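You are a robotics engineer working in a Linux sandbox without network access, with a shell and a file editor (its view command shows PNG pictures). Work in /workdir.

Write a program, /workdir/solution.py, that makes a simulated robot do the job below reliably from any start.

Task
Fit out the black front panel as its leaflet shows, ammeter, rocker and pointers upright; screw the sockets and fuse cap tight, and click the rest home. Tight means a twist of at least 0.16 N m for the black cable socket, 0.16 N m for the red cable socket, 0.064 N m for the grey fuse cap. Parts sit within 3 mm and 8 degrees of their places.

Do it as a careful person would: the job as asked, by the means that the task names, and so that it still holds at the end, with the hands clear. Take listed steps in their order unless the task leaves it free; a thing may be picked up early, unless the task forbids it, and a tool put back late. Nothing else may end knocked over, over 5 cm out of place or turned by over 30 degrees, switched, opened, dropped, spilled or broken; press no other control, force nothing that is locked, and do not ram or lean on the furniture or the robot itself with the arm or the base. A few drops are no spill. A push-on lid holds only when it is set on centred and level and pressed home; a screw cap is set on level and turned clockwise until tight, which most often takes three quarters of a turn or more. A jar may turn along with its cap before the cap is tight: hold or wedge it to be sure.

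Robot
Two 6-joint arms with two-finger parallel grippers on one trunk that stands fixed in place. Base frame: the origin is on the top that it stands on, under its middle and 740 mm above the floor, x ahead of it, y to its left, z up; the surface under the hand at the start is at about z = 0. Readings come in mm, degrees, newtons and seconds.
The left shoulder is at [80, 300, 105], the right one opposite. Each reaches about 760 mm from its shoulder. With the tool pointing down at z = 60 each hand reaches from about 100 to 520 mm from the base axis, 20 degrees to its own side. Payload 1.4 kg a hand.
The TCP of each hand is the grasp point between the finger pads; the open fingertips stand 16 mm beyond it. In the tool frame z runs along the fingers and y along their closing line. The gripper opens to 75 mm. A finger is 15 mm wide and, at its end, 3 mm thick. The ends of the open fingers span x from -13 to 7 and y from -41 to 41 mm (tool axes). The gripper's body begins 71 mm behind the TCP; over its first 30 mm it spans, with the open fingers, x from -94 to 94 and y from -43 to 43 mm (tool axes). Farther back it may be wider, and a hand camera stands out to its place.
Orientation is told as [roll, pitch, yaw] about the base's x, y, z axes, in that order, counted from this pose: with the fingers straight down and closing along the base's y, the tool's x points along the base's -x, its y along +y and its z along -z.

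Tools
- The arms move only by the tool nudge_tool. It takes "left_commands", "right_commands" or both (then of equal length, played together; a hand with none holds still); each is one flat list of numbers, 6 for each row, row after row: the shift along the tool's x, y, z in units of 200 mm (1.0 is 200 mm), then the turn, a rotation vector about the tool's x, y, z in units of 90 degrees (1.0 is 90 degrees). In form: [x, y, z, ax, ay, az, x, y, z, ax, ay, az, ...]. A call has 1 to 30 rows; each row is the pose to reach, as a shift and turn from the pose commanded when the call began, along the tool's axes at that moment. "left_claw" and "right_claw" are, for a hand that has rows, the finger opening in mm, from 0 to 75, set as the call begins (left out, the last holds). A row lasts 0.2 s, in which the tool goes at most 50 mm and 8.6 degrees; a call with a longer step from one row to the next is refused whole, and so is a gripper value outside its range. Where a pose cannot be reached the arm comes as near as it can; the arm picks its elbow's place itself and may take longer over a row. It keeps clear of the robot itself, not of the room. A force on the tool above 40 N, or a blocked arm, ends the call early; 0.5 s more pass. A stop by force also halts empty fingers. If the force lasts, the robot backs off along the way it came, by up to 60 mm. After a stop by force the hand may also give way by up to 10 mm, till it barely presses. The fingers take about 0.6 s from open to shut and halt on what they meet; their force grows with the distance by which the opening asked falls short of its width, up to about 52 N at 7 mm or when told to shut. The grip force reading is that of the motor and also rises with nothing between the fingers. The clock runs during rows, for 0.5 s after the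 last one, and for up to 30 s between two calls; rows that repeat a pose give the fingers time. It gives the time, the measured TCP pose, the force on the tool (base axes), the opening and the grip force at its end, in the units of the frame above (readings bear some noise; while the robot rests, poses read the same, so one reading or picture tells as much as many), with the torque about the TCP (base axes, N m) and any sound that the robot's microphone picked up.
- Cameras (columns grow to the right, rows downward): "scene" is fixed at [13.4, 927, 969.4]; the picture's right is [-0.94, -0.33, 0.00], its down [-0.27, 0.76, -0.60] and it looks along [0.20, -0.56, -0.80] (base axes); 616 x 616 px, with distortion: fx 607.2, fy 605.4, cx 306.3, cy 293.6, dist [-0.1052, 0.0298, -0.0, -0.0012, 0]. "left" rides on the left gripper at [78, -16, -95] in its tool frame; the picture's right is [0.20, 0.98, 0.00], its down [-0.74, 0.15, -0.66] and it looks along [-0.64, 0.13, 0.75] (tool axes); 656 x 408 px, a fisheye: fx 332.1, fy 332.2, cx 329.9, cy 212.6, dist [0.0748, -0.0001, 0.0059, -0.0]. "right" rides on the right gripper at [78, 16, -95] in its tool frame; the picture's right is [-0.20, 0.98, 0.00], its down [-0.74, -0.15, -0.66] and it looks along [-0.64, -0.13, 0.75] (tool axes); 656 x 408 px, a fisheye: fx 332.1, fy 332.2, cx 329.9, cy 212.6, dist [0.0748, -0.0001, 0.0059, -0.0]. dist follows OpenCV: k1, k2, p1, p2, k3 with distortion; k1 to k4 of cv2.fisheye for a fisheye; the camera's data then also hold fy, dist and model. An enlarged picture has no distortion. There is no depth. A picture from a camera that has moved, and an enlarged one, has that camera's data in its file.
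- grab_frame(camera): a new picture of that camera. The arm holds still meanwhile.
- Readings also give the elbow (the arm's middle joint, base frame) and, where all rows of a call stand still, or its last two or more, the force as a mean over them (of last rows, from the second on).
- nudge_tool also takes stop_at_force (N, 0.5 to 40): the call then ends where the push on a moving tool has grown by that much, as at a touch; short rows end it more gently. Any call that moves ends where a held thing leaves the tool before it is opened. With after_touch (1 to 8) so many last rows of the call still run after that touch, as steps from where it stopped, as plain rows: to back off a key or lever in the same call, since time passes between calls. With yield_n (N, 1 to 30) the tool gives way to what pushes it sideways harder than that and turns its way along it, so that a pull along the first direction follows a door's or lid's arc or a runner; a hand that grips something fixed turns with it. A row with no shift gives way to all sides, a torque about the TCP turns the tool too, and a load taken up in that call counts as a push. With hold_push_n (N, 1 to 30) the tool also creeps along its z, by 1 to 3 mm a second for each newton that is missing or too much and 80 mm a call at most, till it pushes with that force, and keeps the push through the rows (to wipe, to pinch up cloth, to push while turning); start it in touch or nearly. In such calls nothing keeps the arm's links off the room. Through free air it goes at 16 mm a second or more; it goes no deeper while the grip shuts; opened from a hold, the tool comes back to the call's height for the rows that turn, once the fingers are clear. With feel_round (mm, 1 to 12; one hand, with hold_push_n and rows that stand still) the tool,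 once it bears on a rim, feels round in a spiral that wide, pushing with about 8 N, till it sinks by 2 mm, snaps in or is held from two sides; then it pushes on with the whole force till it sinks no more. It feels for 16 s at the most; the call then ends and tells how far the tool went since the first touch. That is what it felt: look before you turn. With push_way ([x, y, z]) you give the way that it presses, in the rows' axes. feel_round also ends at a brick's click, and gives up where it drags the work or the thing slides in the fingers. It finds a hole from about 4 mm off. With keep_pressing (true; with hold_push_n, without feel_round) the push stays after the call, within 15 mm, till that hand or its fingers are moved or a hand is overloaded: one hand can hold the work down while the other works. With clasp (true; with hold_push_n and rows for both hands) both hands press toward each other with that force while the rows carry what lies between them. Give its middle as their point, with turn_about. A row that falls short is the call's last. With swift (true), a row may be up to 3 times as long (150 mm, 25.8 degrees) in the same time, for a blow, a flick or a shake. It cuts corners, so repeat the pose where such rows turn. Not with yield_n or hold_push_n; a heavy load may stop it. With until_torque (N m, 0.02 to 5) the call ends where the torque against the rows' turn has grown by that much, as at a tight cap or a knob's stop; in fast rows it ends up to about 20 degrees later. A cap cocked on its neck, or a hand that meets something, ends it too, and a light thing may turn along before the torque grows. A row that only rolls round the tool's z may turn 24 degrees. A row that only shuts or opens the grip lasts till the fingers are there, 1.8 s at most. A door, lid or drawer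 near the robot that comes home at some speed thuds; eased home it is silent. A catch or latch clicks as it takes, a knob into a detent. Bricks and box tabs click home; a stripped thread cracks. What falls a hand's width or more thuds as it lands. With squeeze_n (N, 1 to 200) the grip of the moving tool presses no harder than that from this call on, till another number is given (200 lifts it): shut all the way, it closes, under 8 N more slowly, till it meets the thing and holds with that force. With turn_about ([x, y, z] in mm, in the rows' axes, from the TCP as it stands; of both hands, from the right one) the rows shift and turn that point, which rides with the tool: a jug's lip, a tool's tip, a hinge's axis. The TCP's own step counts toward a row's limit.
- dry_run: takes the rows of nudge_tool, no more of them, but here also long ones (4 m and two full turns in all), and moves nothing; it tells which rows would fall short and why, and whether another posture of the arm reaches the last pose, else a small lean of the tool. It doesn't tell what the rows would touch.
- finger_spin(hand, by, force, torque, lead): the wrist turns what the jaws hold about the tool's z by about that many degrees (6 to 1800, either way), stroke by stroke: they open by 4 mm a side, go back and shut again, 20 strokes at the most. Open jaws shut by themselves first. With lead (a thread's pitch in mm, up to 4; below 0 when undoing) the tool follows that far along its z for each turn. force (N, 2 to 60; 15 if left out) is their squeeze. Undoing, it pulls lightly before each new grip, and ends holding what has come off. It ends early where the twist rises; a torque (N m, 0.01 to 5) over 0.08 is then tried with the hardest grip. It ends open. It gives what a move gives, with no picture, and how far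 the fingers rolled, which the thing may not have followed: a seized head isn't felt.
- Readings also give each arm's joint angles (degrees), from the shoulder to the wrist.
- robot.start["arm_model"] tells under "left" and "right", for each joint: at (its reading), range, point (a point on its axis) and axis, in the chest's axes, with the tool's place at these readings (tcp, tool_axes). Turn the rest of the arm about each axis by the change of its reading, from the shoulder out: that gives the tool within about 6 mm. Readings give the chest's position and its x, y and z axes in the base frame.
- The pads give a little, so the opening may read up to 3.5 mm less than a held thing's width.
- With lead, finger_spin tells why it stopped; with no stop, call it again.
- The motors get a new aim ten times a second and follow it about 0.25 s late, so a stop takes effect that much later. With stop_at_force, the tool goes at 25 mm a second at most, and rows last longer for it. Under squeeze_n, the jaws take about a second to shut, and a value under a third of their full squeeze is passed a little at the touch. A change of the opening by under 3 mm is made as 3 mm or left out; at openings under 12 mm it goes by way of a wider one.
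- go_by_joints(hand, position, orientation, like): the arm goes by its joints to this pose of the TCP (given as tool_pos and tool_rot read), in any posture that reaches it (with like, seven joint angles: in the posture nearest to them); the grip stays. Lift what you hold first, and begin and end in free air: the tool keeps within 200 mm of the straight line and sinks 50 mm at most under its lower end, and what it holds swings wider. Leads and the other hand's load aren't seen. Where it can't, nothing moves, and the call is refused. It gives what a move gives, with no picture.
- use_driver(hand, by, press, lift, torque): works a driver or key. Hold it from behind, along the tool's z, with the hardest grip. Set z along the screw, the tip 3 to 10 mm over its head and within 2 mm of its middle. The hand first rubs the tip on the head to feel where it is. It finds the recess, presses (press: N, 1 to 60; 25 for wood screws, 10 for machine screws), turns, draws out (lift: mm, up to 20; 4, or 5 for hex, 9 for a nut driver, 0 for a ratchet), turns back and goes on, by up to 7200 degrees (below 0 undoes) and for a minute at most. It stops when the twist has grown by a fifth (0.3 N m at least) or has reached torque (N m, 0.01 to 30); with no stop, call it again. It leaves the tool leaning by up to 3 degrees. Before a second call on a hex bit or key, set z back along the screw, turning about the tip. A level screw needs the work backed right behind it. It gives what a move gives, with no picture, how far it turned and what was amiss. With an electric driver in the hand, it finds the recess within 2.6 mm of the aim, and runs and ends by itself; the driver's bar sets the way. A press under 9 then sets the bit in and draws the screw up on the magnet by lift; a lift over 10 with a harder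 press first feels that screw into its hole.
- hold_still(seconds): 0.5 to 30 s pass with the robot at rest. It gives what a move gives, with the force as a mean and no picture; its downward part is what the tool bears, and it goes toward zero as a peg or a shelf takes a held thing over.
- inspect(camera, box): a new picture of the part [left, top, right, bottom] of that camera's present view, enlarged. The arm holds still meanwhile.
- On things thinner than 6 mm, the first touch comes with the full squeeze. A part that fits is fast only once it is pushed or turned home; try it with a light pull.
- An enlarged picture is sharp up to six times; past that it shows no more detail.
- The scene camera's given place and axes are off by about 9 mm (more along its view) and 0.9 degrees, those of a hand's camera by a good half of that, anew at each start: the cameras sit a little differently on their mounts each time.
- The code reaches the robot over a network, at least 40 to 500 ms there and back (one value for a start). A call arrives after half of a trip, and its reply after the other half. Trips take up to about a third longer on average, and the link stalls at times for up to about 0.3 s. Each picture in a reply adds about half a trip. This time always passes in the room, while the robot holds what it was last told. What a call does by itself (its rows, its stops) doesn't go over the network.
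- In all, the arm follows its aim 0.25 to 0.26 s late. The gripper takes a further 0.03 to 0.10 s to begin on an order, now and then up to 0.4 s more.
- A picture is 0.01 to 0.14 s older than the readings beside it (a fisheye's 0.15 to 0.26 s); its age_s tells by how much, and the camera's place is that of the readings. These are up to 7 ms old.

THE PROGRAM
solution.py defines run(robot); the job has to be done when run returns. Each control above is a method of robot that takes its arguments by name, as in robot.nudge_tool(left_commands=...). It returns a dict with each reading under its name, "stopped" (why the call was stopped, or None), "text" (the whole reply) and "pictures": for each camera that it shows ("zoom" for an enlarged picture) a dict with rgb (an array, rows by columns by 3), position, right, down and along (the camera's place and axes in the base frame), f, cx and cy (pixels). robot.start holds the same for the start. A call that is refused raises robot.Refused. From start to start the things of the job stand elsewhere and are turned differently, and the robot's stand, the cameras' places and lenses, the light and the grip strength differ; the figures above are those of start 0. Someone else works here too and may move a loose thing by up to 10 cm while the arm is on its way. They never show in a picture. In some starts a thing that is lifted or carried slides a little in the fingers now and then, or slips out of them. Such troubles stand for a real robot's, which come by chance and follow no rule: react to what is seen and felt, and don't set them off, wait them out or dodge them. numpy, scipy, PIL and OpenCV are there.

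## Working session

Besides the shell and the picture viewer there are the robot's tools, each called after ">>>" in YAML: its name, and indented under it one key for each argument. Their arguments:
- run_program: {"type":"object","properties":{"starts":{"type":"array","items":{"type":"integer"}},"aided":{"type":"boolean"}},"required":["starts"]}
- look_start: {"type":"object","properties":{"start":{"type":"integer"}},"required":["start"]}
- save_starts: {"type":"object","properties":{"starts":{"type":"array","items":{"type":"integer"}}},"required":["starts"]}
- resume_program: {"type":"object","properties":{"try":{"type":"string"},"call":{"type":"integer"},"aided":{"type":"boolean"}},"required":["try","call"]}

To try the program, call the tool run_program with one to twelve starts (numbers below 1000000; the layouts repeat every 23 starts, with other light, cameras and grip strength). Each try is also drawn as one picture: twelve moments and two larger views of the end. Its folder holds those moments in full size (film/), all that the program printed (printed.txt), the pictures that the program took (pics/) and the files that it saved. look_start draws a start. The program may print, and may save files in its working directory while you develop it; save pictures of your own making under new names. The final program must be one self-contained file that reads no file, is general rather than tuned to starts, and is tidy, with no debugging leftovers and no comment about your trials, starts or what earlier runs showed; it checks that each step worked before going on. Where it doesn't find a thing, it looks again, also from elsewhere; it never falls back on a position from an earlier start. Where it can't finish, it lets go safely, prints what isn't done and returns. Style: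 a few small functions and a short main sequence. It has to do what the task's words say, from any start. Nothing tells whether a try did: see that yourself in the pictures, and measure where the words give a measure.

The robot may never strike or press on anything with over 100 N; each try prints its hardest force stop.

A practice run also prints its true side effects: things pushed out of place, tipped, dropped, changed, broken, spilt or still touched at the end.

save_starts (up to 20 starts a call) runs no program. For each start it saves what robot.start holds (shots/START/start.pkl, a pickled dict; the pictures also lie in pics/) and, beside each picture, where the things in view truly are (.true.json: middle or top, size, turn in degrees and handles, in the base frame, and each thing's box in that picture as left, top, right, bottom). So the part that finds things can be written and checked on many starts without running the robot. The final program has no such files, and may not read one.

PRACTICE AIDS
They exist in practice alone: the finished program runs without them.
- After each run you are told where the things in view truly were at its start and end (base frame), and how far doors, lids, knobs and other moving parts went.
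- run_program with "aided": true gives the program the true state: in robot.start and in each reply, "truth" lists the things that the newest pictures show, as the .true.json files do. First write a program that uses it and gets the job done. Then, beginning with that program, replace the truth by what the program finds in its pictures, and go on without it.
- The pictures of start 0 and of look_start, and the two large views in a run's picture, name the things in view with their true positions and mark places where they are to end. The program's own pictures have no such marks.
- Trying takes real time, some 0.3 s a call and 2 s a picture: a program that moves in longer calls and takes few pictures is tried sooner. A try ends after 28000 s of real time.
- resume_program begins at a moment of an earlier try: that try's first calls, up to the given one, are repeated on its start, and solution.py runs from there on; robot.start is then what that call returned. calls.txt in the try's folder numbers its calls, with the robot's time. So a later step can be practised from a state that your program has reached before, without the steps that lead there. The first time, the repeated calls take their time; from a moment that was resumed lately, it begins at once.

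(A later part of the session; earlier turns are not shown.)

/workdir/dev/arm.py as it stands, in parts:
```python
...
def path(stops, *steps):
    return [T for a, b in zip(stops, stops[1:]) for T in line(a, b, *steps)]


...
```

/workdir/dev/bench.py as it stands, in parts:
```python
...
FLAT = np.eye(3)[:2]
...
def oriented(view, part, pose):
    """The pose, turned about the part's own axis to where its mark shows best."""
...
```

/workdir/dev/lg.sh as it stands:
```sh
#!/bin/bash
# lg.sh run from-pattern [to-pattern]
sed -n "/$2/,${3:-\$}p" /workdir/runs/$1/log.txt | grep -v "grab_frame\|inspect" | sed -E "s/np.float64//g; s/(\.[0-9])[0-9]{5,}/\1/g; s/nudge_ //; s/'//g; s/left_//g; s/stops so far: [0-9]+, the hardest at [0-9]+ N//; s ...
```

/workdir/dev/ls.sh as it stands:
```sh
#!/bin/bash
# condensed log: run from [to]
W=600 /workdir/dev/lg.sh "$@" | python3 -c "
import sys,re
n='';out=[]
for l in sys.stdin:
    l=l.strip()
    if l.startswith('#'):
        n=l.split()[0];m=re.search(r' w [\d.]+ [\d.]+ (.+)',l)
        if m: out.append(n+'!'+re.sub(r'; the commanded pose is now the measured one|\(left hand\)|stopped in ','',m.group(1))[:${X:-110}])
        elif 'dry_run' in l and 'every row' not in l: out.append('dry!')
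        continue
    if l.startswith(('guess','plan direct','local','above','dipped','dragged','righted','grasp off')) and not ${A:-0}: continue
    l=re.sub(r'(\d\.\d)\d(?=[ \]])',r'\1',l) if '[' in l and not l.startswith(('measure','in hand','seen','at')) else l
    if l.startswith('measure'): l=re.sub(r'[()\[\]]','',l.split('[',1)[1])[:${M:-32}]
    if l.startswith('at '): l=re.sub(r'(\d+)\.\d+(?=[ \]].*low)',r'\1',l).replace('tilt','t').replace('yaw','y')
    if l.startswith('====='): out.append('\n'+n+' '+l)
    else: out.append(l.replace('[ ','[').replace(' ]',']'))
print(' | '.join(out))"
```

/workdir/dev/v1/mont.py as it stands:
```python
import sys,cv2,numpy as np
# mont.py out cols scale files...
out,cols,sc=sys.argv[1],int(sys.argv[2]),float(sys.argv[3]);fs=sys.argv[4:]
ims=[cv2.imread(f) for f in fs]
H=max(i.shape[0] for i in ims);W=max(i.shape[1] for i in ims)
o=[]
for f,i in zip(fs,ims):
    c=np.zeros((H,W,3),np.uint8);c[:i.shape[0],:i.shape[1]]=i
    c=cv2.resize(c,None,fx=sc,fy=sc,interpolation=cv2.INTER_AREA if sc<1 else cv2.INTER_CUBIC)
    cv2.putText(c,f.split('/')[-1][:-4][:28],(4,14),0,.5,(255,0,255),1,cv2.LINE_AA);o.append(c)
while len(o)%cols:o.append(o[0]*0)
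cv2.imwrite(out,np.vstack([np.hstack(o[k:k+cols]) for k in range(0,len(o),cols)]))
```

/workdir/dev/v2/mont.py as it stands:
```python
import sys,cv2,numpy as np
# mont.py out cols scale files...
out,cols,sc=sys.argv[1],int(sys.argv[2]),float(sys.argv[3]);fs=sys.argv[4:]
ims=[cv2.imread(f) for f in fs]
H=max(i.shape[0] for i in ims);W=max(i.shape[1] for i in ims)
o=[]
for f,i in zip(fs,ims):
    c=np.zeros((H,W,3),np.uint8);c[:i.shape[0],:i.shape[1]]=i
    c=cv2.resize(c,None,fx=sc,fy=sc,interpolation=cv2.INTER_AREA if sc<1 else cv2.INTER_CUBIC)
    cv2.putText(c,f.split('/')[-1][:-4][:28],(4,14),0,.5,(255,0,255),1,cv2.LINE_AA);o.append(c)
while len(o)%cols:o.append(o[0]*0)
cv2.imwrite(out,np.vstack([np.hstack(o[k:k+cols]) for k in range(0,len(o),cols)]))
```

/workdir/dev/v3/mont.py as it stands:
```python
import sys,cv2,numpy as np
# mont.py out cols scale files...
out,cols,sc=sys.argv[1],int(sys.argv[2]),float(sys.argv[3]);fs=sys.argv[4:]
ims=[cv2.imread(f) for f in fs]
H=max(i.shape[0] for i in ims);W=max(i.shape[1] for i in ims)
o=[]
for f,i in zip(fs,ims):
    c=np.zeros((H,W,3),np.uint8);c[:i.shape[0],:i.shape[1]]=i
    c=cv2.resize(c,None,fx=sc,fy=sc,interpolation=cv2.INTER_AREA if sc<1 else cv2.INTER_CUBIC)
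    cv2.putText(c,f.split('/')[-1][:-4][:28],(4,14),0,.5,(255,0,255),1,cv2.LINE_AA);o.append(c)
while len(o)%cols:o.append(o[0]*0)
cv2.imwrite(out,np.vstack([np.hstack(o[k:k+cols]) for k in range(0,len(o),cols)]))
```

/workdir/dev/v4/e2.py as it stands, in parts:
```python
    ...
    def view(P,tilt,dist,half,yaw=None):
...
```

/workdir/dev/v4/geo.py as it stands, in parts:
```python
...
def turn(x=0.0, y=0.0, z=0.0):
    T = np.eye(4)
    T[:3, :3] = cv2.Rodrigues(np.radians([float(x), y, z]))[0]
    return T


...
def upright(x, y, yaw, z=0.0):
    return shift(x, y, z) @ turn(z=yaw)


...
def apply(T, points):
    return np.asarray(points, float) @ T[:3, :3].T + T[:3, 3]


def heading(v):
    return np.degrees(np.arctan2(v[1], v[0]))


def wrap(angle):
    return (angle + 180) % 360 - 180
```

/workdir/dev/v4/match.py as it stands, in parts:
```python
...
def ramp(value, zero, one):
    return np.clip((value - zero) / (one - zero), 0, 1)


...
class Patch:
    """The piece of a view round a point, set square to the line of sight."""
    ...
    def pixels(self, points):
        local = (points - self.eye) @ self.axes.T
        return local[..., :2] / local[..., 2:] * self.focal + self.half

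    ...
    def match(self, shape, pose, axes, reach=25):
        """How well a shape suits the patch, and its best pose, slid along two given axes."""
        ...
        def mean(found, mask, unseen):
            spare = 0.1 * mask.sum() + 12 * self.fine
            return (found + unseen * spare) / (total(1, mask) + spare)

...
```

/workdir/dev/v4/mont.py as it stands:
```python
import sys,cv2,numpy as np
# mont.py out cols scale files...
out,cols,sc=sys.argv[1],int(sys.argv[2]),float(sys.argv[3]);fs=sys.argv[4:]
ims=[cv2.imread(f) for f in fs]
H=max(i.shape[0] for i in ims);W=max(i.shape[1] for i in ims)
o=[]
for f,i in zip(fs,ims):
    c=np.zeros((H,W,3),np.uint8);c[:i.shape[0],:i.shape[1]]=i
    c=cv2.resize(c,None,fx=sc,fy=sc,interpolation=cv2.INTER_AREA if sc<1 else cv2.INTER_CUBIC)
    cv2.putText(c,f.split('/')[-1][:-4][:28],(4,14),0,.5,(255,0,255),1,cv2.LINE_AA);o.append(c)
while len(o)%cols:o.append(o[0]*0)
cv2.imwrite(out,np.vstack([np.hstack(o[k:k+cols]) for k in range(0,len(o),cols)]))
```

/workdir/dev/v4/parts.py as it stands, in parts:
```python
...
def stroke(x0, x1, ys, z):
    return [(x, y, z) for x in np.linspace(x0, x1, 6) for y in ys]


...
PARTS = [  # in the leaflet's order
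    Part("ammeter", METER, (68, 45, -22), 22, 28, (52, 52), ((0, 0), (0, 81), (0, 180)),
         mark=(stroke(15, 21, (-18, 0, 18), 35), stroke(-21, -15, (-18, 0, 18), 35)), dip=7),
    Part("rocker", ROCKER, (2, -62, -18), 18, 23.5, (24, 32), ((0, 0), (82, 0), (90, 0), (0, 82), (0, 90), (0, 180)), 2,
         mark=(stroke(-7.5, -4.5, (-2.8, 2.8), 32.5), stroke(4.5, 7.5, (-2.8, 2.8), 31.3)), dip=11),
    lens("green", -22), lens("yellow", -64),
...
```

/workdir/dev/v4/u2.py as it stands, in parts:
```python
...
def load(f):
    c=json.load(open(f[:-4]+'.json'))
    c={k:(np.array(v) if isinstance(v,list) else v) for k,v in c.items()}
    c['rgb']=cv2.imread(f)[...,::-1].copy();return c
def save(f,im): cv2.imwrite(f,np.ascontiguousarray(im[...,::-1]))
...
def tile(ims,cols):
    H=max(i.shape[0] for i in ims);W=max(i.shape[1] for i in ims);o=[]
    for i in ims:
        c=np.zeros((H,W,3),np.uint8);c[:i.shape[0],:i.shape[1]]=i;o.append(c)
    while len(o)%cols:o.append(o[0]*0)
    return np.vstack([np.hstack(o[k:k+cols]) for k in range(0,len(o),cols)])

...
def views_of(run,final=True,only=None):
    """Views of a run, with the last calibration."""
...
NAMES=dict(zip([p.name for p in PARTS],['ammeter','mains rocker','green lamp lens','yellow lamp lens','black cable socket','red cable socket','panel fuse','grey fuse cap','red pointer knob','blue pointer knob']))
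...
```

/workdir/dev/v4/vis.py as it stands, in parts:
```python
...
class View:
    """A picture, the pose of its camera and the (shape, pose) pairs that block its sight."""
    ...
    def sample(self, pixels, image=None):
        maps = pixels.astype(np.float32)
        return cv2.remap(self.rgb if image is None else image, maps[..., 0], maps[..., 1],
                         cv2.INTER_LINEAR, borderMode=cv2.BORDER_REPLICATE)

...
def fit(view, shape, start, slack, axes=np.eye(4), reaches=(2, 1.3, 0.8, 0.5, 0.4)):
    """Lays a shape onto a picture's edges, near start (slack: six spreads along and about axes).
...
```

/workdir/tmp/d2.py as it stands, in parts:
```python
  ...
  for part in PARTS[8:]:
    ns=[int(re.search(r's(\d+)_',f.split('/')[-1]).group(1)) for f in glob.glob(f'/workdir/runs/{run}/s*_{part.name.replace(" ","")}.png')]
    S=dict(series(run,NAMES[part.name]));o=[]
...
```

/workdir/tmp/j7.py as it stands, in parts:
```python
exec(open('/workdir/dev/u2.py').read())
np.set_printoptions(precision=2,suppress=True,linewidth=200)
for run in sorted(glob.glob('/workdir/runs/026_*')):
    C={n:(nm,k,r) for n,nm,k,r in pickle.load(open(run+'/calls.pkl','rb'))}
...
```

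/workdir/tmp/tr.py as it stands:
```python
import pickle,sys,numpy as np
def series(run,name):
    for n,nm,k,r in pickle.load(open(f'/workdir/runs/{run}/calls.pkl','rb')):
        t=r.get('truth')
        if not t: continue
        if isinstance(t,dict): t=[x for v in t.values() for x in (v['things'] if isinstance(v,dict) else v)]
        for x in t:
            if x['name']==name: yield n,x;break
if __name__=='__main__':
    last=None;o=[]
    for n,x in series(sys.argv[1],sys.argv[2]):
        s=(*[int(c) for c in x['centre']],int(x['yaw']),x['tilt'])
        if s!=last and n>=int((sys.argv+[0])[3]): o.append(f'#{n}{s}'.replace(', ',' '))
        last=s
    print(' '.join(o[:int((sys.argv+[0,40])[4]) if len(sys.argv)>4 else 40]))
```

```bash
cd /workdir; cat > tmp/j9.py <<'E'
import re,glob,numpy as np,collections,sys
for want in sys.argv[2:]:
  print(want)
  for run in sorted(glob.glob(f'/workdir/runs/{sys.argv[1]}_*')):
    L=[l for l in open(run+'/log.txt').read().split('\n')]; part='';o=[]
    for i,l in enumerate(L):
        if '=====' in l: part=l.split('===== ')[1]
        if part==want and ' touch [' in l: o.append('||')
        if part==want and ' pressed ' in l:
            F=np.array(re.search(r'F \[(.*?)\]',L[i-1]).group(1).split(','),float); o.append(f"{l.split('pressed ')[1][:2]}:({F[0]:.0f},{F[1]:.0f},{F[2]:.0f})"+('SNAP' if 'heard' in L[i-1] else ''))
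    print(' ',run.split('start')[1],*o)
E
python3 tmp/j9.py 026 rocker ammeter "blue knob" "red knob"
```

```text
rocker
  0 || 20:(-1,0,19) 27:(-1,-1,25) 34:(-1,1,29) || 20:(0,0,19) 27:(-1,-1,23)SNAP
  1 || 20:(0,-1,15) 27:(1,-1,21) 34:(-0,-2,26) || 20:(-0,0,16) 27:(-0,2,23) 34:(-1,2,27) || 20:(-1,0,16) 27:(-1,-0,23) 34:(0,-1,26)SNAP
  10 || 20:(0,-0,18) 27:(-2,-0,24)SNAP
  11 || 20:(-2,-1,18) 27:(0,-0,24)SNAP
  12 || 20:(0,0,19) 27:(-1,-0,24) 34:(-2,-0,28) || 20:(1,-0,16) 27:(-1,-1,21) 34:(-1,-2,27)SNAP
  13 || 20:(0,0,19) 27:(-2,0,22) 34:(-0,0,27) || 20:(0,-1,16) 27:(-1,0,23) 34:(-0,-1,28)SNAP
  19 || 20:(-1,-0,16) 27:(-0,0,24) 34:(-2,-0,28)SNAP
  2 || 20:(-2,-0,18) 27:(-2,-1,24)SNAP
  20 || 20:(-1,-0,19) 27:(0,-0,23)SNAP
  21 || 20:(-0,0,19) 27:(-0,0,25) 34:(-1,-0,30)SNAP
  4 || 20:(0,-0,19) 27:(-1,-0,22)SNAP
  8 || 20:(1,-0,18) 27:(-0,-0,24)SNAP
ammeter
  0 || 20:(-2,-1,17)SNAP
  1 || 20:(1,0,18) 27:(-1,-0,23)SNAP
  10 || 20:(0,-0,18) 27:(-2,-1,23)SNAP
  11 || 20:(-0,-0,18)SNAP
  12 || 20:(-1,-0,17) 27:(-2,-1,23)SNAP
  13 || 20:(-2,-1,17) 27:(-1,-0,23)SNAP
  19 || 20:(1,1,19) 27:(-0,-1,24)SNAP
  2 || 20:(-1,0,16) 27:(0,0,23)SNAP
  20 || 20:(-0,1,18)SNAP
  21 || 20:(-0,0,20)SNAP
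  4 || 20:(-0,-0,19) 27:(-1,-1,25)SNAP
  8 || 20:(0,0,18) 27:(1,1,23)SNAP
blue knob
  0
  1 || 20:(-0,-1,18)SNAP
  10
  11 || 20:(-0,0,18)SNAP
  12 || 20:(0,0,18)SNAP
  13 || 20:(-0,-1,17)SNAP
  19 || 20:(-2,-0,17)SNAP
  2 || 20:(-1,0,18)SNAP
  20 || 20:(-1,-0,19)SNAP
  21 || 20:(0,-1,19)SNAP
  4 || 20:(1,-1,19)SNAP
  8 || 20:(1,-0,20)SNAP
red knob
  0
  1 || 20:(-2,0,18)SNAP
  10
  11 || 20:(-0,-1,17) 27:(0,1,22)SNAP
  12 || 20:(-0,0,17)SNAP
  13 || 20:(0,0,18)SNAP
  19 || 20:(0,-0,16)SNAP
  2 || 20:(-0,1,19)SNAP
  20 || 20:(-0,1,17)SNAP
  21 || 20:(-2,0,18)SNAP
  4 || 20:(-0,1,19)SNAP
  8 || 20:(-0,-1,18)SNAP
```

```bash
cd /workdir; A=1 dev/ls.sh 026_start1 "===== blue knob" | cut -c1-1500; python3 tmp/tr.py 026_start1 "blue pointer knob" 0 20; ls runs/026_start1/*blueknob*; python3 dev/mont.py tmp/m.png 5 1 runs/026_start1/*blueknob*;  echo; A=1 dev/ls.sh 026_start20 "===== red knob" "/DONE/" | cut -c1-2500; A=1 dev/ls.sh 026_start19 "===== fuse cap" "/arc/" | cut -c1-2000
```

```text
 ===== blue knob | blue knob 0.62 blue knob 0.35 bl | at [-118 -252 -38] low 0.53 t 1.0 y 9.66 0.49 | plan 3.4 2.5 lean 0.0 tilt -0.8 pad [-0. -0. 11.] open 37.7 direct | shows 1.0 | confirm [0.0 1.4 0.7] [-0.5 -0.1 1.2] 0.6 0.49 | grasp off [-0.1 -0.5 0.3 -0.1 0.0 -0.0] | in hand [-0.91 -0.07 1.63 -0.77 0.59 1.75] 0.57 lean 0.76 pad [0.94 -0.05 9.03] | in hand [-0.12 -0.01 0.12 0.17 -0.03 4.64] 0.63 lean 0.69 pad [1.05 -0.09 8.9] | local [0.1 0.8 -0.1] [0.0 -0.0 0.0] 0.76 | above 0 [-1.0 -0.9 8.4 -0.1 -9.3 0.0] | dipped 0 [-0.4 -0.3 0.7 0.0 -9.2 0.0] | wiggled 0 [1.1 -1.6 -5.4 -0.2 1.0 -0.3] | sunk 0 [0.1 -0.5 -10.5 -0.1 0.8 -0.3] | eased 0 [-0.2 0.0 -10.4 -0.2 0.7 -0.1] | touch [-0.5 0.5 2.2 -0.1 -0.1 -0.3] | #1203!heard: snap | pressed 20 [-0.9 0.3 4.8 0.2 0.1 -0.4] | DONE blue knob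 0 | seen [0.21 -0.89 0.2 -0.31 0.46 -2.8] 0.46
#6(156 150 11 -80 0) #1183(156 149 11 -79 0) #1184(156 151 54 -80 0) #1186(274 395 94 -93 2) #1188(274 395 93 -93 2) #1189(269 396 81 -97 9) #1190(270 396 83 -97 10) #1191(271 396 83 -97 11) #1192(271 397 76 -97 11) #1193(273 396 70 -97 0) #1194(273 396 64 -97 1) #1196(273 396 65 -97 1) #1197(273 396 64 -97 0) #1203(273 396 63 -97 0)
runs/026_start1/s1176_blueknob.png
runs/026_start1/s1179_blueknob.png
runs/026_start1/s1185_blueknob.png
runs/026_start1/s1187_blueknob.png
runs/026_start1/s1207_blueknob.png


 ===== red knob | red knob 0.61 red knob 0.36 red  | at [-79 211 -39] low -0.16 t 1.0 y -99.13 0.46 | plan 4.2 2.9 lean 0.0 tilt 0.1 pad [0. -0. 11.] open 44.6 direct | shows 1.0 | confirm [-0.4 -0.8 0.5] [-0.3 0.3 1.1] 0.5 0.46 | grasp off [1.3 -0.1 1.8 -0.1 0.3 -0.0] | in hand [0.25 -0.3 1.63 1. 0.68 -0.89] 0.56 lean -1.19 pad [0.63 -0.52 7.51] | in hand [0.13 -0.09 0.44 0.08 0.25 0.35] 0.63 lean -1.42 pad [0.47 -0.42 7.07] | local [0.4 0.3 0.1] [0.1 -0.3 -0.1] 0.86 | above 0 [-1.2 -0.9 9.1 -0.0 -9.2 -0.0] | dipped 0 [0.4 1.2 3.1 0.3 -9.6 -0.3] | wiggled 0 [3.6 1.9 2.5 -0.1 -0.0 -0.6] | sunk 0 [2.3 2.1 2.1 0.3 -0.6 -0.5] | eased 0 [0.0 -0.5 3.1 -0.1 -0.1 -0.4] | MISHAP the red knob did not go in | in hand [-0.04 0.04 -0.08 0.08 -0.02 0.01] 0.62 lean -1.47 pad [0.51 -0.45 7.15] | local [0.5 0.2 0.3] [0.1 -0.2 -0.1] 0.87 | above 150 [1.5 0.3 8.5 4.7 7.8 0.1] | dipped 150 [2.3 0.4 1.9 4.9 7.4 0.1] | wiggled 150 [0.4 1.3 2.1 0.3 -1.0 -0.1] | sunk 150 [1.0 0.5 1.9 0.0 -0.7 0.] | eased 150 [1.2 0.0 2.3 -0.2 -0.6 0.0] | MISHAP the red knob did not go in | in hand [-0.01 -0.03 0.03 -0.1 0.03 -0.04] 0.62 lean -1.42 pad [0.52 -0.43 7.12] | local [-0.0 1.8 0.4] [0.2 -0.2 0.1] 0.87 | above 270 [-0.5 1. 8.3 -8.7 0.1 -0.0] | dipped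 270 [1.9 1.3 2.2 -8.8 -0.4 -0.0] | wiggled 270 [1.2 -1.3 1.9 0.3 -0.2 -0.1] | sunk 270 [1.2 0.5 2.1 0.3 -0.1 -0.2] | eased 270 [1.4 0.2 2.6 0.0 -0.0 -0.0] | MISHAP the red knob did not go in | in hand [-0.01 0.01 -0.03 0.01 -0. -0.09] 0.62 lean -1.43 pad [0.53 -0.44 7.15] | local [0.3 1.0 0.3] [0.1 -0.3 -0.0] 0.86 | above 60 [-1.2 -1.1 8.9 7.8 -4.3 0.1] | dipped 60 [0.3 0.3 2.8 8.1 -4.8 0.1] | wiggled 60 [-0.9 1.8 -6.5 0.0 1.6 -0.4] | sunk 60 [-1.6 1.2 -9.9 0.5 0.5 -0.2] | eased 60 [-0.5 0.4 -9.7 0.4 0.3 -0.1] | touch [-0.5 0.9 -0.3 -0.3 -0.0 0.2] | #996!heard: snap | pressed 20 [-1.7 -0.1 2.8 0.1 -0.4 0.2] | DONE red knob 3

 ===== fuse cap | fuse cap 0.34 fuse cap 0.3 red k | at [-157 178 -40] low -0.03 t 1.0 y 0.83 0.37 | plan 3.6 2.5 lean 0.0 tilt 0.5 pad [-0. 0. 12.] open 35.5 direct | shows 1.0 | confirm [-1.7 0.4 0.3] [-0.1 0.2 -4.6] 0.4 0.42 | grasp off [0.6 0.0 0.8 -0.1 0.2 0.3] | in hand [0.04 1.16 0.68 4.72 -0.59 -0.01] 0.51 lean -4.71 pad [-0.11 -0.93 10.56] | in hand [-0.21 -0.19 0.62 1.38 -0.12 -0.04] 0.47 lean -6.08 pad [0.12 -0.5 9.96] | local [0.1 -0.1 -0.2] [0.0 -0.1 -0.0] 0.87 | above 0 [-1.3 -0.6 8.7 -0.0 -6.1 0.2] | dipped 0 [0.7 -0.6 0.3 -0.5 -6.5 0.2] | wiggled 0 [2.5 1.3 -0.3 -0.3 0.0 -0.4] | sunk 0 [0.6 1.2 -0.7 -0.5 -0.6 0.0] | eased 0 [0.5 0.0 0.1 -0.7 -0.5 0.0] | MISHAP the fuse cap did not go in | in hand [-0.02 -0.08 0.26 0.25 0.11 -0.06] 0.53 lean -6.29 pad [0.13 -0.38 9.7] | local [0.1 -0.0 -0.2] [0.1 -0.0 -0.0] 0.88 | above 150 [0.6 -0.9 9.1 2.9 5.3 -0.0] | dipped 150 [1.0 -1.1 0.4 2.9 5.1 -0.0] | wiggled 150 [-1.5 1.9 -0.3 -0.0 -0.6 -0.5] | sunk 150 [1.3 1. -0.3 0.0 -0.2 -0.3] | eased 150 [0.6 -0.0 0.4 -0.0 -0.0 -0.2] | MISHAP the fuse cap did not go in | in hand [0.09 -0.03 0.17 0.23 -0.2 -0.04] 0.52 lean -6.57 pad [0.07 -0.31 9.53] |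 local [-0.2 0.9 -0.2] [0.1 -0.0 0.1] 0.88 | above 270 [-1.1 1.3 8.1 -6.2 0.0 -0.0] | dipped 270 [1.8 0.2 0.1 -6.3 -0.1 -0.2] | wiggled 270 [-0.0 -0.2 -7.4 1.0 0.4 -0.7] | sunk 270 [-0.0 1.6 -11.5 0.7 0.3 -0.5] | eased 270 [-0.1 1.0 -11.2 0.6 0.4 -0.2] | arc 29
```

View /workdir/tmp/m.png

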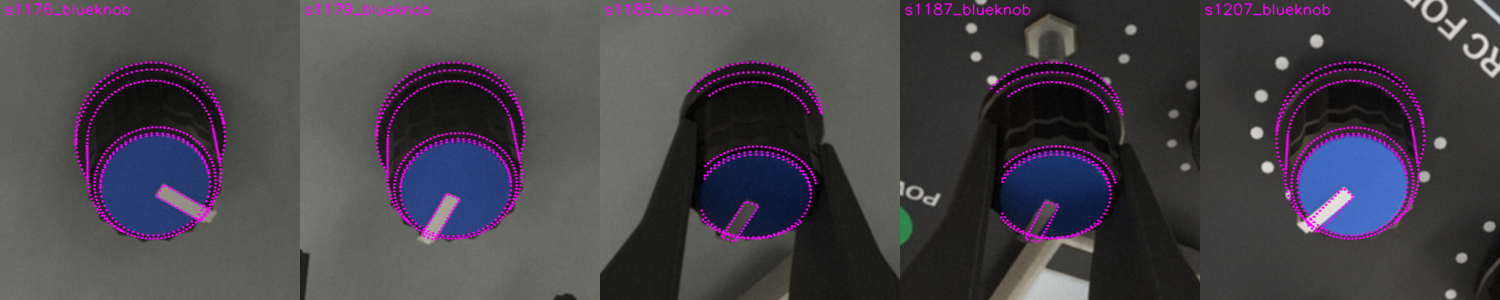

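```bash
cd /workdir; for s in 1 2 4 8 11 12 13 19 20 21; do echo -n "$s: "; for k in ammeter "mains rocker" "red pointer knob" "blue pointer knob"; do python3 tmp/tr.py 026_start$s "$k" 0 400 | awk '{print $(NF-1)}' | tr '\n' ' '; done; echo; done
cat > tmp/k1.py <<'E'
exec(open('/workdir/dev/u2.py').read())
sys.path.insert(0,'/workdir/tmp'); from tr import series
import os
data=[]
for run in sorted(glob.glob('/workdir/runs/026_*')):
    run=run.split('/')[-1]
    for part in PARTS[-2:]:
        ns=[int(os.path.basename(f)[1:].split('_')[0]) for f in glob.glob(f'/workdir/runs/{run}/s*_{part.name.replace(" ","")}.png')]
        if not ns: continue
        tr=dict(series(run,NAMES[part.name]))
        for v in views_of(run,final=False,only=ns):
            if v.n not in tr: continue
            t=tr[v.n]; c=np.array(t['centre']); T=upright(*c[:2],t['yaw']+90,c[2]-10.6)
            s,T=Patch(v,c,72).match(part.shape,T,FLAT,12)
            T,sup=fit(v,part.shape,T,(2,2,2,2,2,2),reaches=(3,2,1.3,.8,.5,.4))
            stage='hand' if v.width<32 and v.width>5 else 'table' if c[2]<30 else 'seat'
            v.screens=[]; v.clear=None; v.rgb=None
            data.append((run,v.n,PARTS.index(part),stage,v.lens,v.camera,T,t['yaw']+90))
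pickle.dump(data,open('/workdir/tmp/knobs.pkl','wb')); print(len(data))
E
python3 tmp/k1.py
```

```text
1: -90 -91 -90 -97 
2: -90 -90 -89 -92 
4: -90 -90 -89 -90 
8: -90 -91 -91 -89 
11: -90 -90 -91 -91 
12: -90 -91 -90 -93 
13: -90 -90 -89 -89 
19: -90 -90 -90 -92 
20: -90 -89 -90 -89 
21: -90 -89 -88 -89 
103
```

```bash
cd /workdir; cat > tmp/k2.py <<'E'
exec(open('/workdir/dev/u2.py').read())
import collections
D=collections.defaultdict(list); ims=[]
for run,n,k,stage,lens,cam,T,yaw in pickle.load(open('/workdir/tmp/knobs.pkl','rb')):
    part=PARTS[k]; v=View(lens,cam); P=oriented(v,part,T); e=wrap(heading(P[:,0])-yaw); D[part.name,stage].append(e)
    if stage=='hand' and k==9 and len(ims)<16:
        g=np.stack(np.meshgrid(np.arange(-14,14,.14),np.arange(-14,14,.14),[21.6]),-1)[:,:,0]
        im=np.clip(v.sample(v.pixels(apply(P,g)))*1.8,0,255).astype(np.uint8); cv2.putText(im,f'{run[9:]} {e:.1f}',(0,12),0,.5,(255,255,0)); im[100,::3]=(255,0,255); ims.append(im)
for k,e in sorted(D.items()): print(k,len(e),np.round(np.mean(e),1),np.round(np.std(e),1),np.round(e,0))
save('/workdir/tmp/m.png',tile(ims,8))
E
python3 tmp/k2.py
```

```text
('blue knob', 'hand') 20 0.6 4.3 [  3.  12.   1.   1.   3.   4. -13.   0.  -1.   2.   0.   1.   0.  -0.   1.   0.  -1.  -1.  -0.   0.]
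('blue knob', 'seat') 10 -0.2 0.5 [-1. -0. -0. -1.  1.  0. -0.  0.  0. -0.]
('blue knob', 'table') 20 -2.6 12.9 [ -0.   0.   0.   1.   0.   0.   1. -59.   0.   1.  -0.   0.   0.   0.   1.   1.  -0.  -0.   1.   1.]
('red knob', 'hand') 23 4.2 19.7 [ 0. -1.  2.  2. -0. -1. 96.  1.  0.  1. -0. -1. -0.  0.  0.  0.  0.  1. -2. -1. -1. -0. -0.]
('red knob', 'seat') 10 -2.1 5.6 [ -1.   0.  -0. -19.  -1.  -0.   0.   0.  -1.  -0.]
('red knob', 'table') 20 -0.5 2.5 [ -0.  -0.  -0.   0.   0.   0. -11.   1.   0.   0.  -0.  -0.   0.  -0.   0.   1.   0.   0.   0.   0.]
```

View /workdir/tmp/m.png

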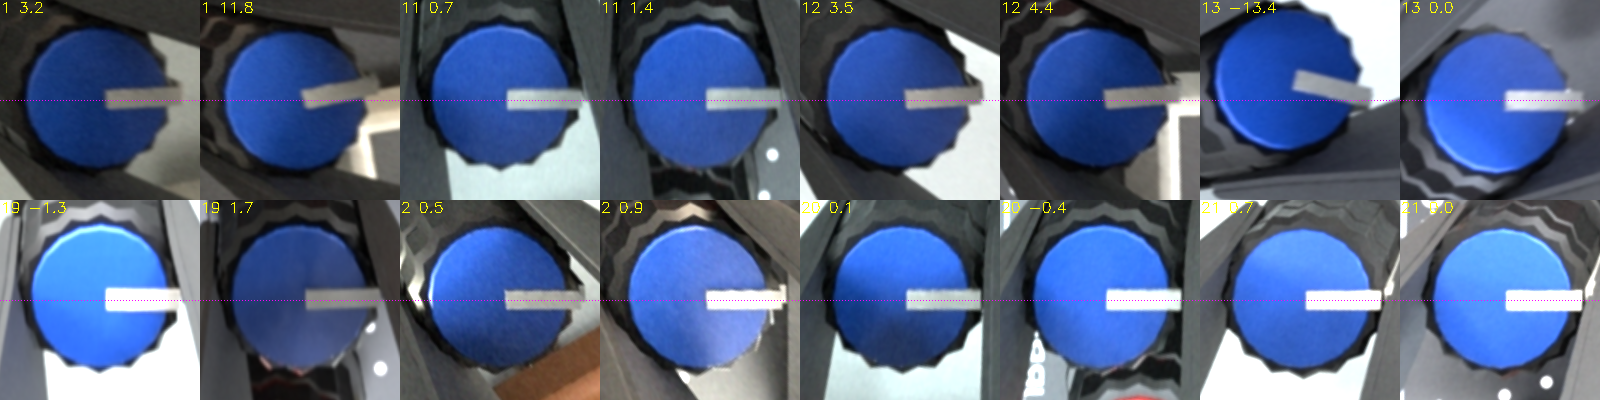

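```bash
cd /workdir; cat > tmp/k3.py <<'E'
exec(open('/workdir/dev/u2.py').read())
import collections
def pointing(view, part, pose):
    steps = np.arange(-17, 17, 0.2)
    grid = np.dstack(np.meshgrid(steps, steps))
    rgb = view.sample(view.pixels(apply(pose, np.insert(grid, 2, 21.6, 2)))) / view.table
    vivid = np.ptp(rgb, axis=2) / (rgb.max(2) + 0.1)
    vivid = ramp(vivid / np.median(vivid[norm(grid, axis=2) < 8]), 0.3, 0.6)
    disc = cv2.morphologyEx(np.uint8(vivid > 0.5), cv2.MORPH_OPEN, np.ones((7, 7)))
    _, labels, stats, _ = cv2.connectedComponentsWithStats(disc)
    hull = cv2.convexHull(cv2.findNonZero(np.uint8(labels == 1 + stats[1:, 4].argmax())))
    disc = cv2.erode(cv2.fillConvexPoly(0 * disc, hull, 1), cv2.getStructuringElement(cv2.MORPH_ELLIPSE, (9, 9)))
    bar = disc * (1 - vivid)
    _, labels, stats, _ = cv2.connectedComponentsWithStats(np.uint8(bar > 0.05))
    bar *= labels == 1 + stats[1:, 4].argmax()
    m, d = cv2.moments(bar), cv2.moments(disc)
    angle = heading((m["mu20"] - m["mu02"], 2 * m["mu11"])) / 2
    out = heading((m["m10"] / m["m00"] - d["m10"] / d["m00"], m["m01"] / m["m00"] - d["m01"] / d["m00"]))
    return angle + 180 * (abs(wrap(out - angle)) > 90), bar + 0.3 * disc, rgb
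D=collections.defaultdict(list); ims=[]
for run,n,k,stage,lens,cam,T,yaw in pickle.load(open('/workdir/tmp/knobs.pkl','rb')):
    part=PARTS[k]; v=View(lens,cam); a,bar,rgb=pointing(v,part,T); P=T@turn(z=a); e=wrap(heading(P[:,0])-yaw); D[part.name,stage].append(e)
    e0=wrap(heading(oriented(v,part,T)[:,0])-yaw)
    if abs(e)>2.5 or abs(e0)>5:
        im=np.hstack([np.clip(rgb*200,0,255),np.dstack([np.clip(bar,0,1)*255]*3)]).astype(np.uint8); cv2.putText(im,f'{run[9:]} {e:.1f} {e0:.1f}',(0,12),0,.5,(255,255,0)); ims.append(im)
for k,e in sorted(D.items()): print(k,len(e),np.round(np.mean(e),1),np.round(np.std(e),1),np.round(e,0))
save('/workdir/tmp/m.png',tile(ims,4))
E
python3 tmp/k3.py
```

```text
('blue knob', 'hand') 20 -0.1 0.6 [ 0.  0. -0. -0. -0. -0.  0.  1. -1. -0.  0.  1. -1. -1.  0. -0. -1. -2. -0. -0.]
('blue knob', 'seat') 10 -0.0 0.5 [-1. -0. -0.  0.  1. -0. -0.  0. -0. -0.]
('blue knob', 'table') 20 0.3 0.4 [-0.  1.  0.  1.  0.  1.  1.  0.  1.  0. -0.  0.  0. -0.  0.  1.  0. -1.  1.  0.]
('red knob', 'hand') 23 -3.9 18.8 [  0.  -0.   2.   2.  -0.  -1. -92.   2.   0.   1.   0.  -1.  -0.   0.  -0.   0.  -0.   1.  -1.  -0.  -1.  -0.  -1.]
('red knob', 'seat') 10 -3.4 9.5 [ -1. -32.  -0.   0.  -1.   0.  -0.   0.  -1.  -0.]
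('red knob', 'table') 20 -5.1 23.0 [  -0.   -0.   -0. -105.    0.    0.    1.    0.   -0.    0.   -0.    0.    0.    0.    0.    1.    0.    0.    1.    0.]
```

View /workdir/tmp/m.png

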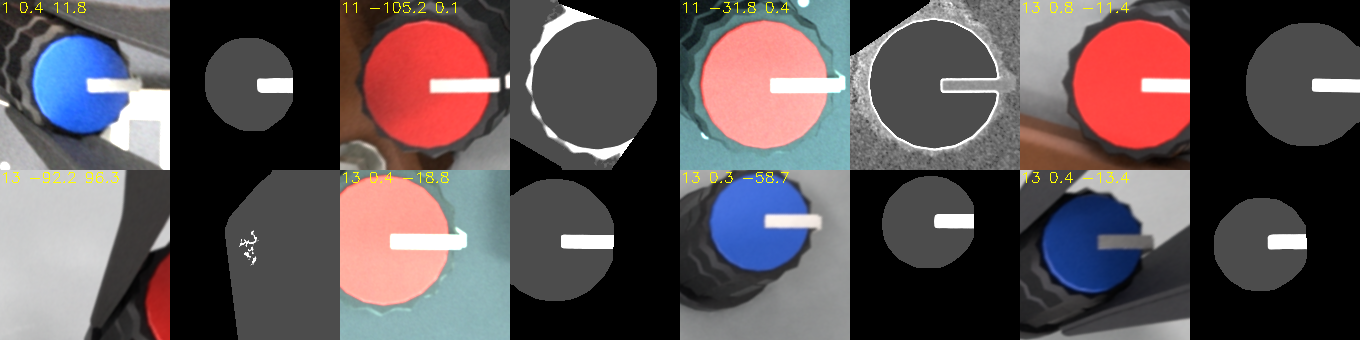

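```bash
cd /workdir; cat > tmp/k4.py <<'E'
exec(open('/workdir/dev/u2.py').read())
import collections
def slant2(view, pose, pointer, half):
    across = np.linspace(-half, half, 41)
    light = view.sample(view.pixels(apply(pose, pointer[:, None] + np.outer(across, (0, 1, 0))))).min(2)
    light = ramp((light - light.min(1)[:, None]) / (np.ptp(light, axis=1)[:, None] + 1), 0.3, 0.7) + 1e-6
    slope = np.polyfit(pointer[:, 0], light @ across / light.sum(1), 1)[0]
    return np.clip(np.degrees(slope), -15, 15)
data=[(r,k,s,View(l,c),T,y) for r,n,k,s,l,c,T,y in pickle.load(open('/workdir/tmp/knobs.pkl','rb')) if r!='026_start13']
for a,b,half,it in ((3,1.5,4,1),(2,3,3.2,1),(2,3,3.2,2),(2,2.5,3,2),(1.5,3,3,2),(2,3.5,3,2)):
    D=collections.defaultdict(list)
    for run,k,stage,v,T,yaw in data:
        part=PARTS[k]; top=(25.4,19.4)[k-8]
        mark = stroke(a, top / 2 - b, [0], 21.6), stroke(a, top / 2 - b, (-2.6, 2.6), 21.2)
        poses=[T@turn(z=x) for x in range(360)]
        light, dark = (v.sample(v.pixels(np.array([apply(P, points) for P in poses]))).min(2).mean(1) for points in mark)
        P=poses[np.argmax(light-dark)]
        for _ in range(it): P=P@turn(z=slant2(v,P,np.array(mark[0]),half))
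        D[part.name[:3],stage].append(wrap(heading(P[:,0])-yaw))
    print((a,b,half,it),*[f'{k[0]}/{k[1]} {np.std(e):.1f} {np.abs(e).max():.1f} |' for k,e in sorted(D.items())])
E
python3 tmp/k4.py
```

```text
(3, 1.5, 4, 1) blu/hand 2.9 11.8 | blu/seat 0.5 1.2 | blu/table 0.4 1.3 | red/hand 0.9 2.1 | red/seat 0.5 1.0 | red/table 0.3 0.7 |
(2, 3, 3.2, 1) blu/hand 0.6 1.2 | blu/seat 0.5 1.1 | blu/table 0.4 1.5 | red/hand 0.8 1.7 | red/seat 0.5 1.1 | red/table 0.3 0.8 |
(2, 3, 3.2, 2) blu/hand 0.6 1.3 | blu/seat 0.5 0.9 | blu/table 0.5 1.5 | red/hand 0.8 1.7 | red/seat 0.4 0.9 | red/table 0.3 0.8 |
(2, 2.5, 3, 2) blu/hand 0.6 1.0 | blu/seat 0.4 0.9 | blu/table 0.4 1.2 | red/hand 0.8 1.9 | red/seat 0.4 0.9 | red/table 0.3 0.6 |
(1.5, 3, 3, 2) blu/hand 0.5 1.1 | blu/seat 0.4 0.8 | blu/table 0.4 1.3 | red/hand 0.8 1.7 | red/seat 0.6 1.1 | red/table 0.3 0.8 |
(2, 3.5, 3, 2) blu/hand 0.6 0.9 | blu/seat 0.4 0.9 | blu/table 0.4 1.2 | red/hand 0.8 1.6 | red/seat 0.4 0.9 | red/table 0.3 0.7 |
```

```bash
cd /workdir; cat > tmp/k5.py <<'E'
import re,glob,numpy as np,collections,sys
for run in sorted(glob.glob('/workdir/runs/0[12]*_*')):
    try: L=open(run+'/log.txt').read().split('\n')
    except: continue
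    part='';last='';t0=0
    for i,l in enumerate(L):
        if '=====' in l: part=l.split('===== ')[1]
        b=l.split('] ',1)[-1]
        m=re.search(r' t ([\d.]+) (\[.*?\])',l)
        if 'squeeze_n' in l and m: t0=float(m.group(1)); p0=m.group(2); sq=re.search(r"squeeze_n': (\d+)",l).group(1)
        if not b.startswith(('#','MISHAP')): last=b[:12]
        if ('left the tool' in l or 'thud' in l) and b.startswith('#') and not last.startswith(('stroke','arc','snug')) : print(run[-11:],part,'|',last,'| sq',sq,'dt',round(float(m.group(1))-t0,1),p0,m.group(2),'thud' in l)
        if 'not in the hand' in l: print(run[-11:],part,'| not in the hand')
E
python3 tmp/k5.py; grep -c "grasp off" runs/02[456]*/log.txt | awk -F: '{s+=$2} END{print s}'
```

```text
/014_start6 ammeter | grasp off [- | sq 40 dt 2.5 [412.0, 592.3, 40.8] [412.0, 592.8, 76.5] False
019_start15 yellow lens | down off [ 3 | sq 40 dt 13.9 [192.9, 63.1, 18.6] [167.2, 664.5, 16.5] True
019_start15 black socket | in hand [0.9 | sq 40 dt 4.0 [266.1, 502.9, 37.8] [268.5, 484.1, 143.5] True
019_start15 red socket | grasp off [  | sq 40 dt 1.7 [441.0, 4.4, 37.6] [443.2, 2.5, 72.9] False
021_start15 rocker | down off [ 0 | sq 40 dt 13.6 [127.6, 501.6, 19.5] [164.1, 652.8, 30.9] True
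022_start12 fuse | not in the hand
/023_start4 green lens | not in the hand
024_start30 green lens 12 13 | folded [15.6 | sq 40 dt 0.0 [316.5, 297.0, 73.3] [316.5, 297.0, 73.3] False
/024_start4 green lens 12 10 | RESULT green | sq 40 dt 6.1 [319.8, 223.0, 71.6] [403.6, -2.3, 69.5] True
025_start16 yellow lens 1.8 | grasp off [- | sq 200 dt 0.0 [116.7, 490.4, 18.7] [116.7, 490.4, 18.7] False
/025_start5 yellow lens 1.8 | grasp off [- | sq 200 dt 0.0 [202.7, 175.3, 20.4] [202.7, 175.3, 20.4] False
/025_start9 fuse 1.4 | half [15.18  | sq 200 dt 16.1 [157.6, 575.8, 20.2] [296.1, 345.1, 55.5] False
026_start11 yellow lens | in hand [ 10 | sq 13 dt 16.7 [203.1, 132.3, 18.3] [319.4, 349.2, 74.8] False
/026_start2 ammeter | grasp off [- | sq 40 dt 2.5 [454.7, 668.7, 49.0] [447.7, 661.6, 87.4] False
/026_start4 ammeter | grasp off [  | sq 40 dt 2.3 [387.8, 500.2, 39.3] [384.6, 501.9, 79.2] False
/026_start4 black socket | grasp off [  | sq 40 dt 2.3 [441.8, 605.2, 32.6] [441.7, 605.7, 78.5] False
/026_start4 black socket | grasp off [- | sq 40 dt 2.3 [442.5, 605.7, 33.7] [438.4, 604.7, 77.1] False
/026_start4 black socket | grasp off [- | sq 40 dt 1.9 [87.8, 520.3, 38.7] [89.5, 519.0, 81.1] False
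269
```

```bash
cd /workdir; X=90 dev/ls.sh 026_start1 "===== green lens" "/FAILED/" | sed -E 's/(dry! \| )+/dry* | /g' | cut -c1-3000; cat tmp/q6.py; cat dev/e14.py | sed -n 20,44p
```

```text
 ===== green lens | green lens 0.25 fuse cap 0.16 gr | at [-147 -28 -42] low -0.66 t -0.09 y -55.34 0.6 | MISHAP there is no room to take the green lens | green lens 0.34 fuse 0.19 fuse c | at [-146 -29 -42] low -0.64 t -0.09 y -56.03 0.63 | MISHAP there is no room to take the green lens | green lens 0.26 green lens 0.17  | at [-146 -28 -42] low -0.65 t -0.1 y -55.95 0.6 | MISHAP there is no room to take the green lens | green lens 0.33 fuse cap 0.18 fu | at [-146 -29 -42] low -0.44 t -0.09 y -55.59 0.61 | MISHAP there is no room to take the green lens | green lens 0.28 green lens 0.15  | at [-146 -29 -42] low -0.53 t -0.09 y -55.27 0.61 | MISHAP there is no room to take the green lens | green lens 0.24 green lens 0.16  | at [-147 -28 -42] low -0.59 t -0.09 y -56.58 0.59 | MISHAP there is no room to take the green lens | green lens 0.34 fuse cap 0.19 fu | at [-146 -29 -42] low -0.67 t -0.09 y -55.88 0.63 | MISHAP there is no room to take the green lens | FAILED green lens 7
exec(open('/workdir/tmp/p1.py').read().split("if __name__")[0])
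def seg(p,a,b):
    d=b-a;t=np.clip(((p-a)*d).sum(-1)/(d*d).sum(-1),0,1);return norm(p-a-t[...,None]*d,axis=-1)
def clr(T,c): return seg(hand_points(T,joints_for(T),c),FOOT*(1,1,0),np.r_[FOOT[:2],100]).min()
for k,i in ((0,2),(1,2)):
    b=setup(k);p=PARTS[i];pl=Plan(b,p);pose=b.places[p]
    print(k,'axis',pose[:3,2],p.middle(pose))
    middle = shift(z=p.height / 2)
    for nm,place in (('grip',shift(z=p.grip)),('mid',middle),('foot',shift(z=4)),('ends',middle@turn(x=90))):
      for skew in (0,-15,15,-30,30,-45,45):
        G=list(pl.grasps(pose,range(-180,180,5),place,skew))
        G.sort(key=lambda g:-clr(g.tool,g.opening))
        print(nm,skew,len(G),[(round(g.cost),round(np.degrees(np.arcsin(-g.tool[2,0]))),round(clr(g.tool,g.opening)),round(min(999,pl.once(pl.stopover,g.held)[0]))) for g in G[:4]])
            if slack_of(q) < 2: continue
            n += 1; text = robot.dry_run(left_commands=arm.rows([T]))['text']
            data.append((claw, T, q, text))
        pickle.dump(data, open('probe.pkl', 'wb'))
def run(robot):
    global BITE
    t = truths(robot)
    if 'green lamp lens' in t and abs(t['green lamp lens']['centre'][0] - 132) < 2: return probe(robot)
    robot = Spy(robot); arm = Arm(robot)
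    panel = find_panel(arm); bench = Bench(arm, panel); bench.survey()
    for part in (PARTS[2], PARTS[3], PARTS[6]):
        for BITE in (1.8, 2.4) if part is not PARTS[6] else (1.8, 2.4, 1.4):
            w = Fitting(bench, part); note('=====', part.name, BITE)
            try:
                for _ in range(4):
                    w.take(); plan = Plan(bench, part)
                    if not plan.askew(w.held): topple(w)
                    elif plan.onward(w.held) == np.inf: w.put_down()
                    else:
                        l0 = lean_of(w.held); g = arm.reply['left_grip_force'], arm.width; w.fold(plan.wall(w.held)[1])
                        note('RESULT', part.name, BITE, g, l0, lean_of(w.held), apply(inv(w.held), (0, 0, PAD)), arm.reply['left_grip_force'], arm.width)
                        topple(w); break
            except Lost: break
            except Mishap as m: note('MISHAP', m); w.recover(); arm.grip(60)
            except Exception: note('CRASH', traceback.format_exc()[-700:].replace('\n', ' ')); return
```

```bash
cd /workdir; python3 - <<'E'
import pickle,numpy as np
L=pickle.load(open('tmp/layouts.pkl','rb')); P=pickle.load(open('tmp/pan.pkl','rb'))
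for k in range(23):
    l=L[k]; it=l.items() if isinstance(l,dict) else [(x['name'],x) for x in l]
    rs=sorted((round(float(np.hypot(x['centre'][0]-60,x['centre'][1]-300))),n[:11],[int(c) for c in x['centre'][:2]],x['tilt'],int(x['yaw'])) for n,x in it if any(w in n for w in ('lens','socket','fuse','knob','ammeter','rocker')) and x['centre'][1]>-100)
    print(k,np.round(P[k]),[r for r in rs if r[0]<135],[r[:2] for r in rs if r[0]>520])
E
```

```text
0 [325. 450.] [(82, 'green lamp ', [132, 339], 95, 52)] [(560, 'black cable')]
1 [275. 400.] [(98, 'green lamp ', [128, 370], 95, 124)] []
2 [375. 400.] [(114, 'panel fuse', [161, 247], 0, -8)] [(537, 'ammeter')]
3 [375. 400.] [] [(553, 'panel fuse')]
4 [375. 350.] [] [(557, 'green lamp ')]
5 [375. 350.] [] []
6 [375. 400.] [(129, 'blue pointe', [172, 365], 0, -169)] [(526, 'red pointer')]
7 [375. 400.] [(124, 'green lamp ', [183, 288], 95, -118)] []
8 [375. 300.] [] [(528, 'blue pointe'), (601, 'red cable s')]
9 [325. 450.] [] []
10 [375. 300.] [] [(572, 'green lamp ')]
11 [375. 450.] [] [(568, 'grey fuse c')]
12 [375. 400.] [] []
13 [375. 400.] [(133, 'red cable s', [168, 222], 0, 102)] []
14 [375. 400.] [] [(550, 'black cable')]
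15 [325. 250.] [] []
16 [325. 450.] [] []
17 [375. 400.] [(105, 'blue pointe', [128, 380], 0, -142)] []
18 [375. 350.] [(125, 'blue pointe', [185, 299], 0, 64)] [(525, 'mains rocke')]
19 [375. 400.] [(96, 'black cable', [150, 333], 0, -102), (130, 'blue pointe', [187, 273], 0, 89)] []
20 [375. 400.] [] []
21 [325. 250.] [] []
22 [375. 450.] [] [(532, 'grey fuse c')]
```

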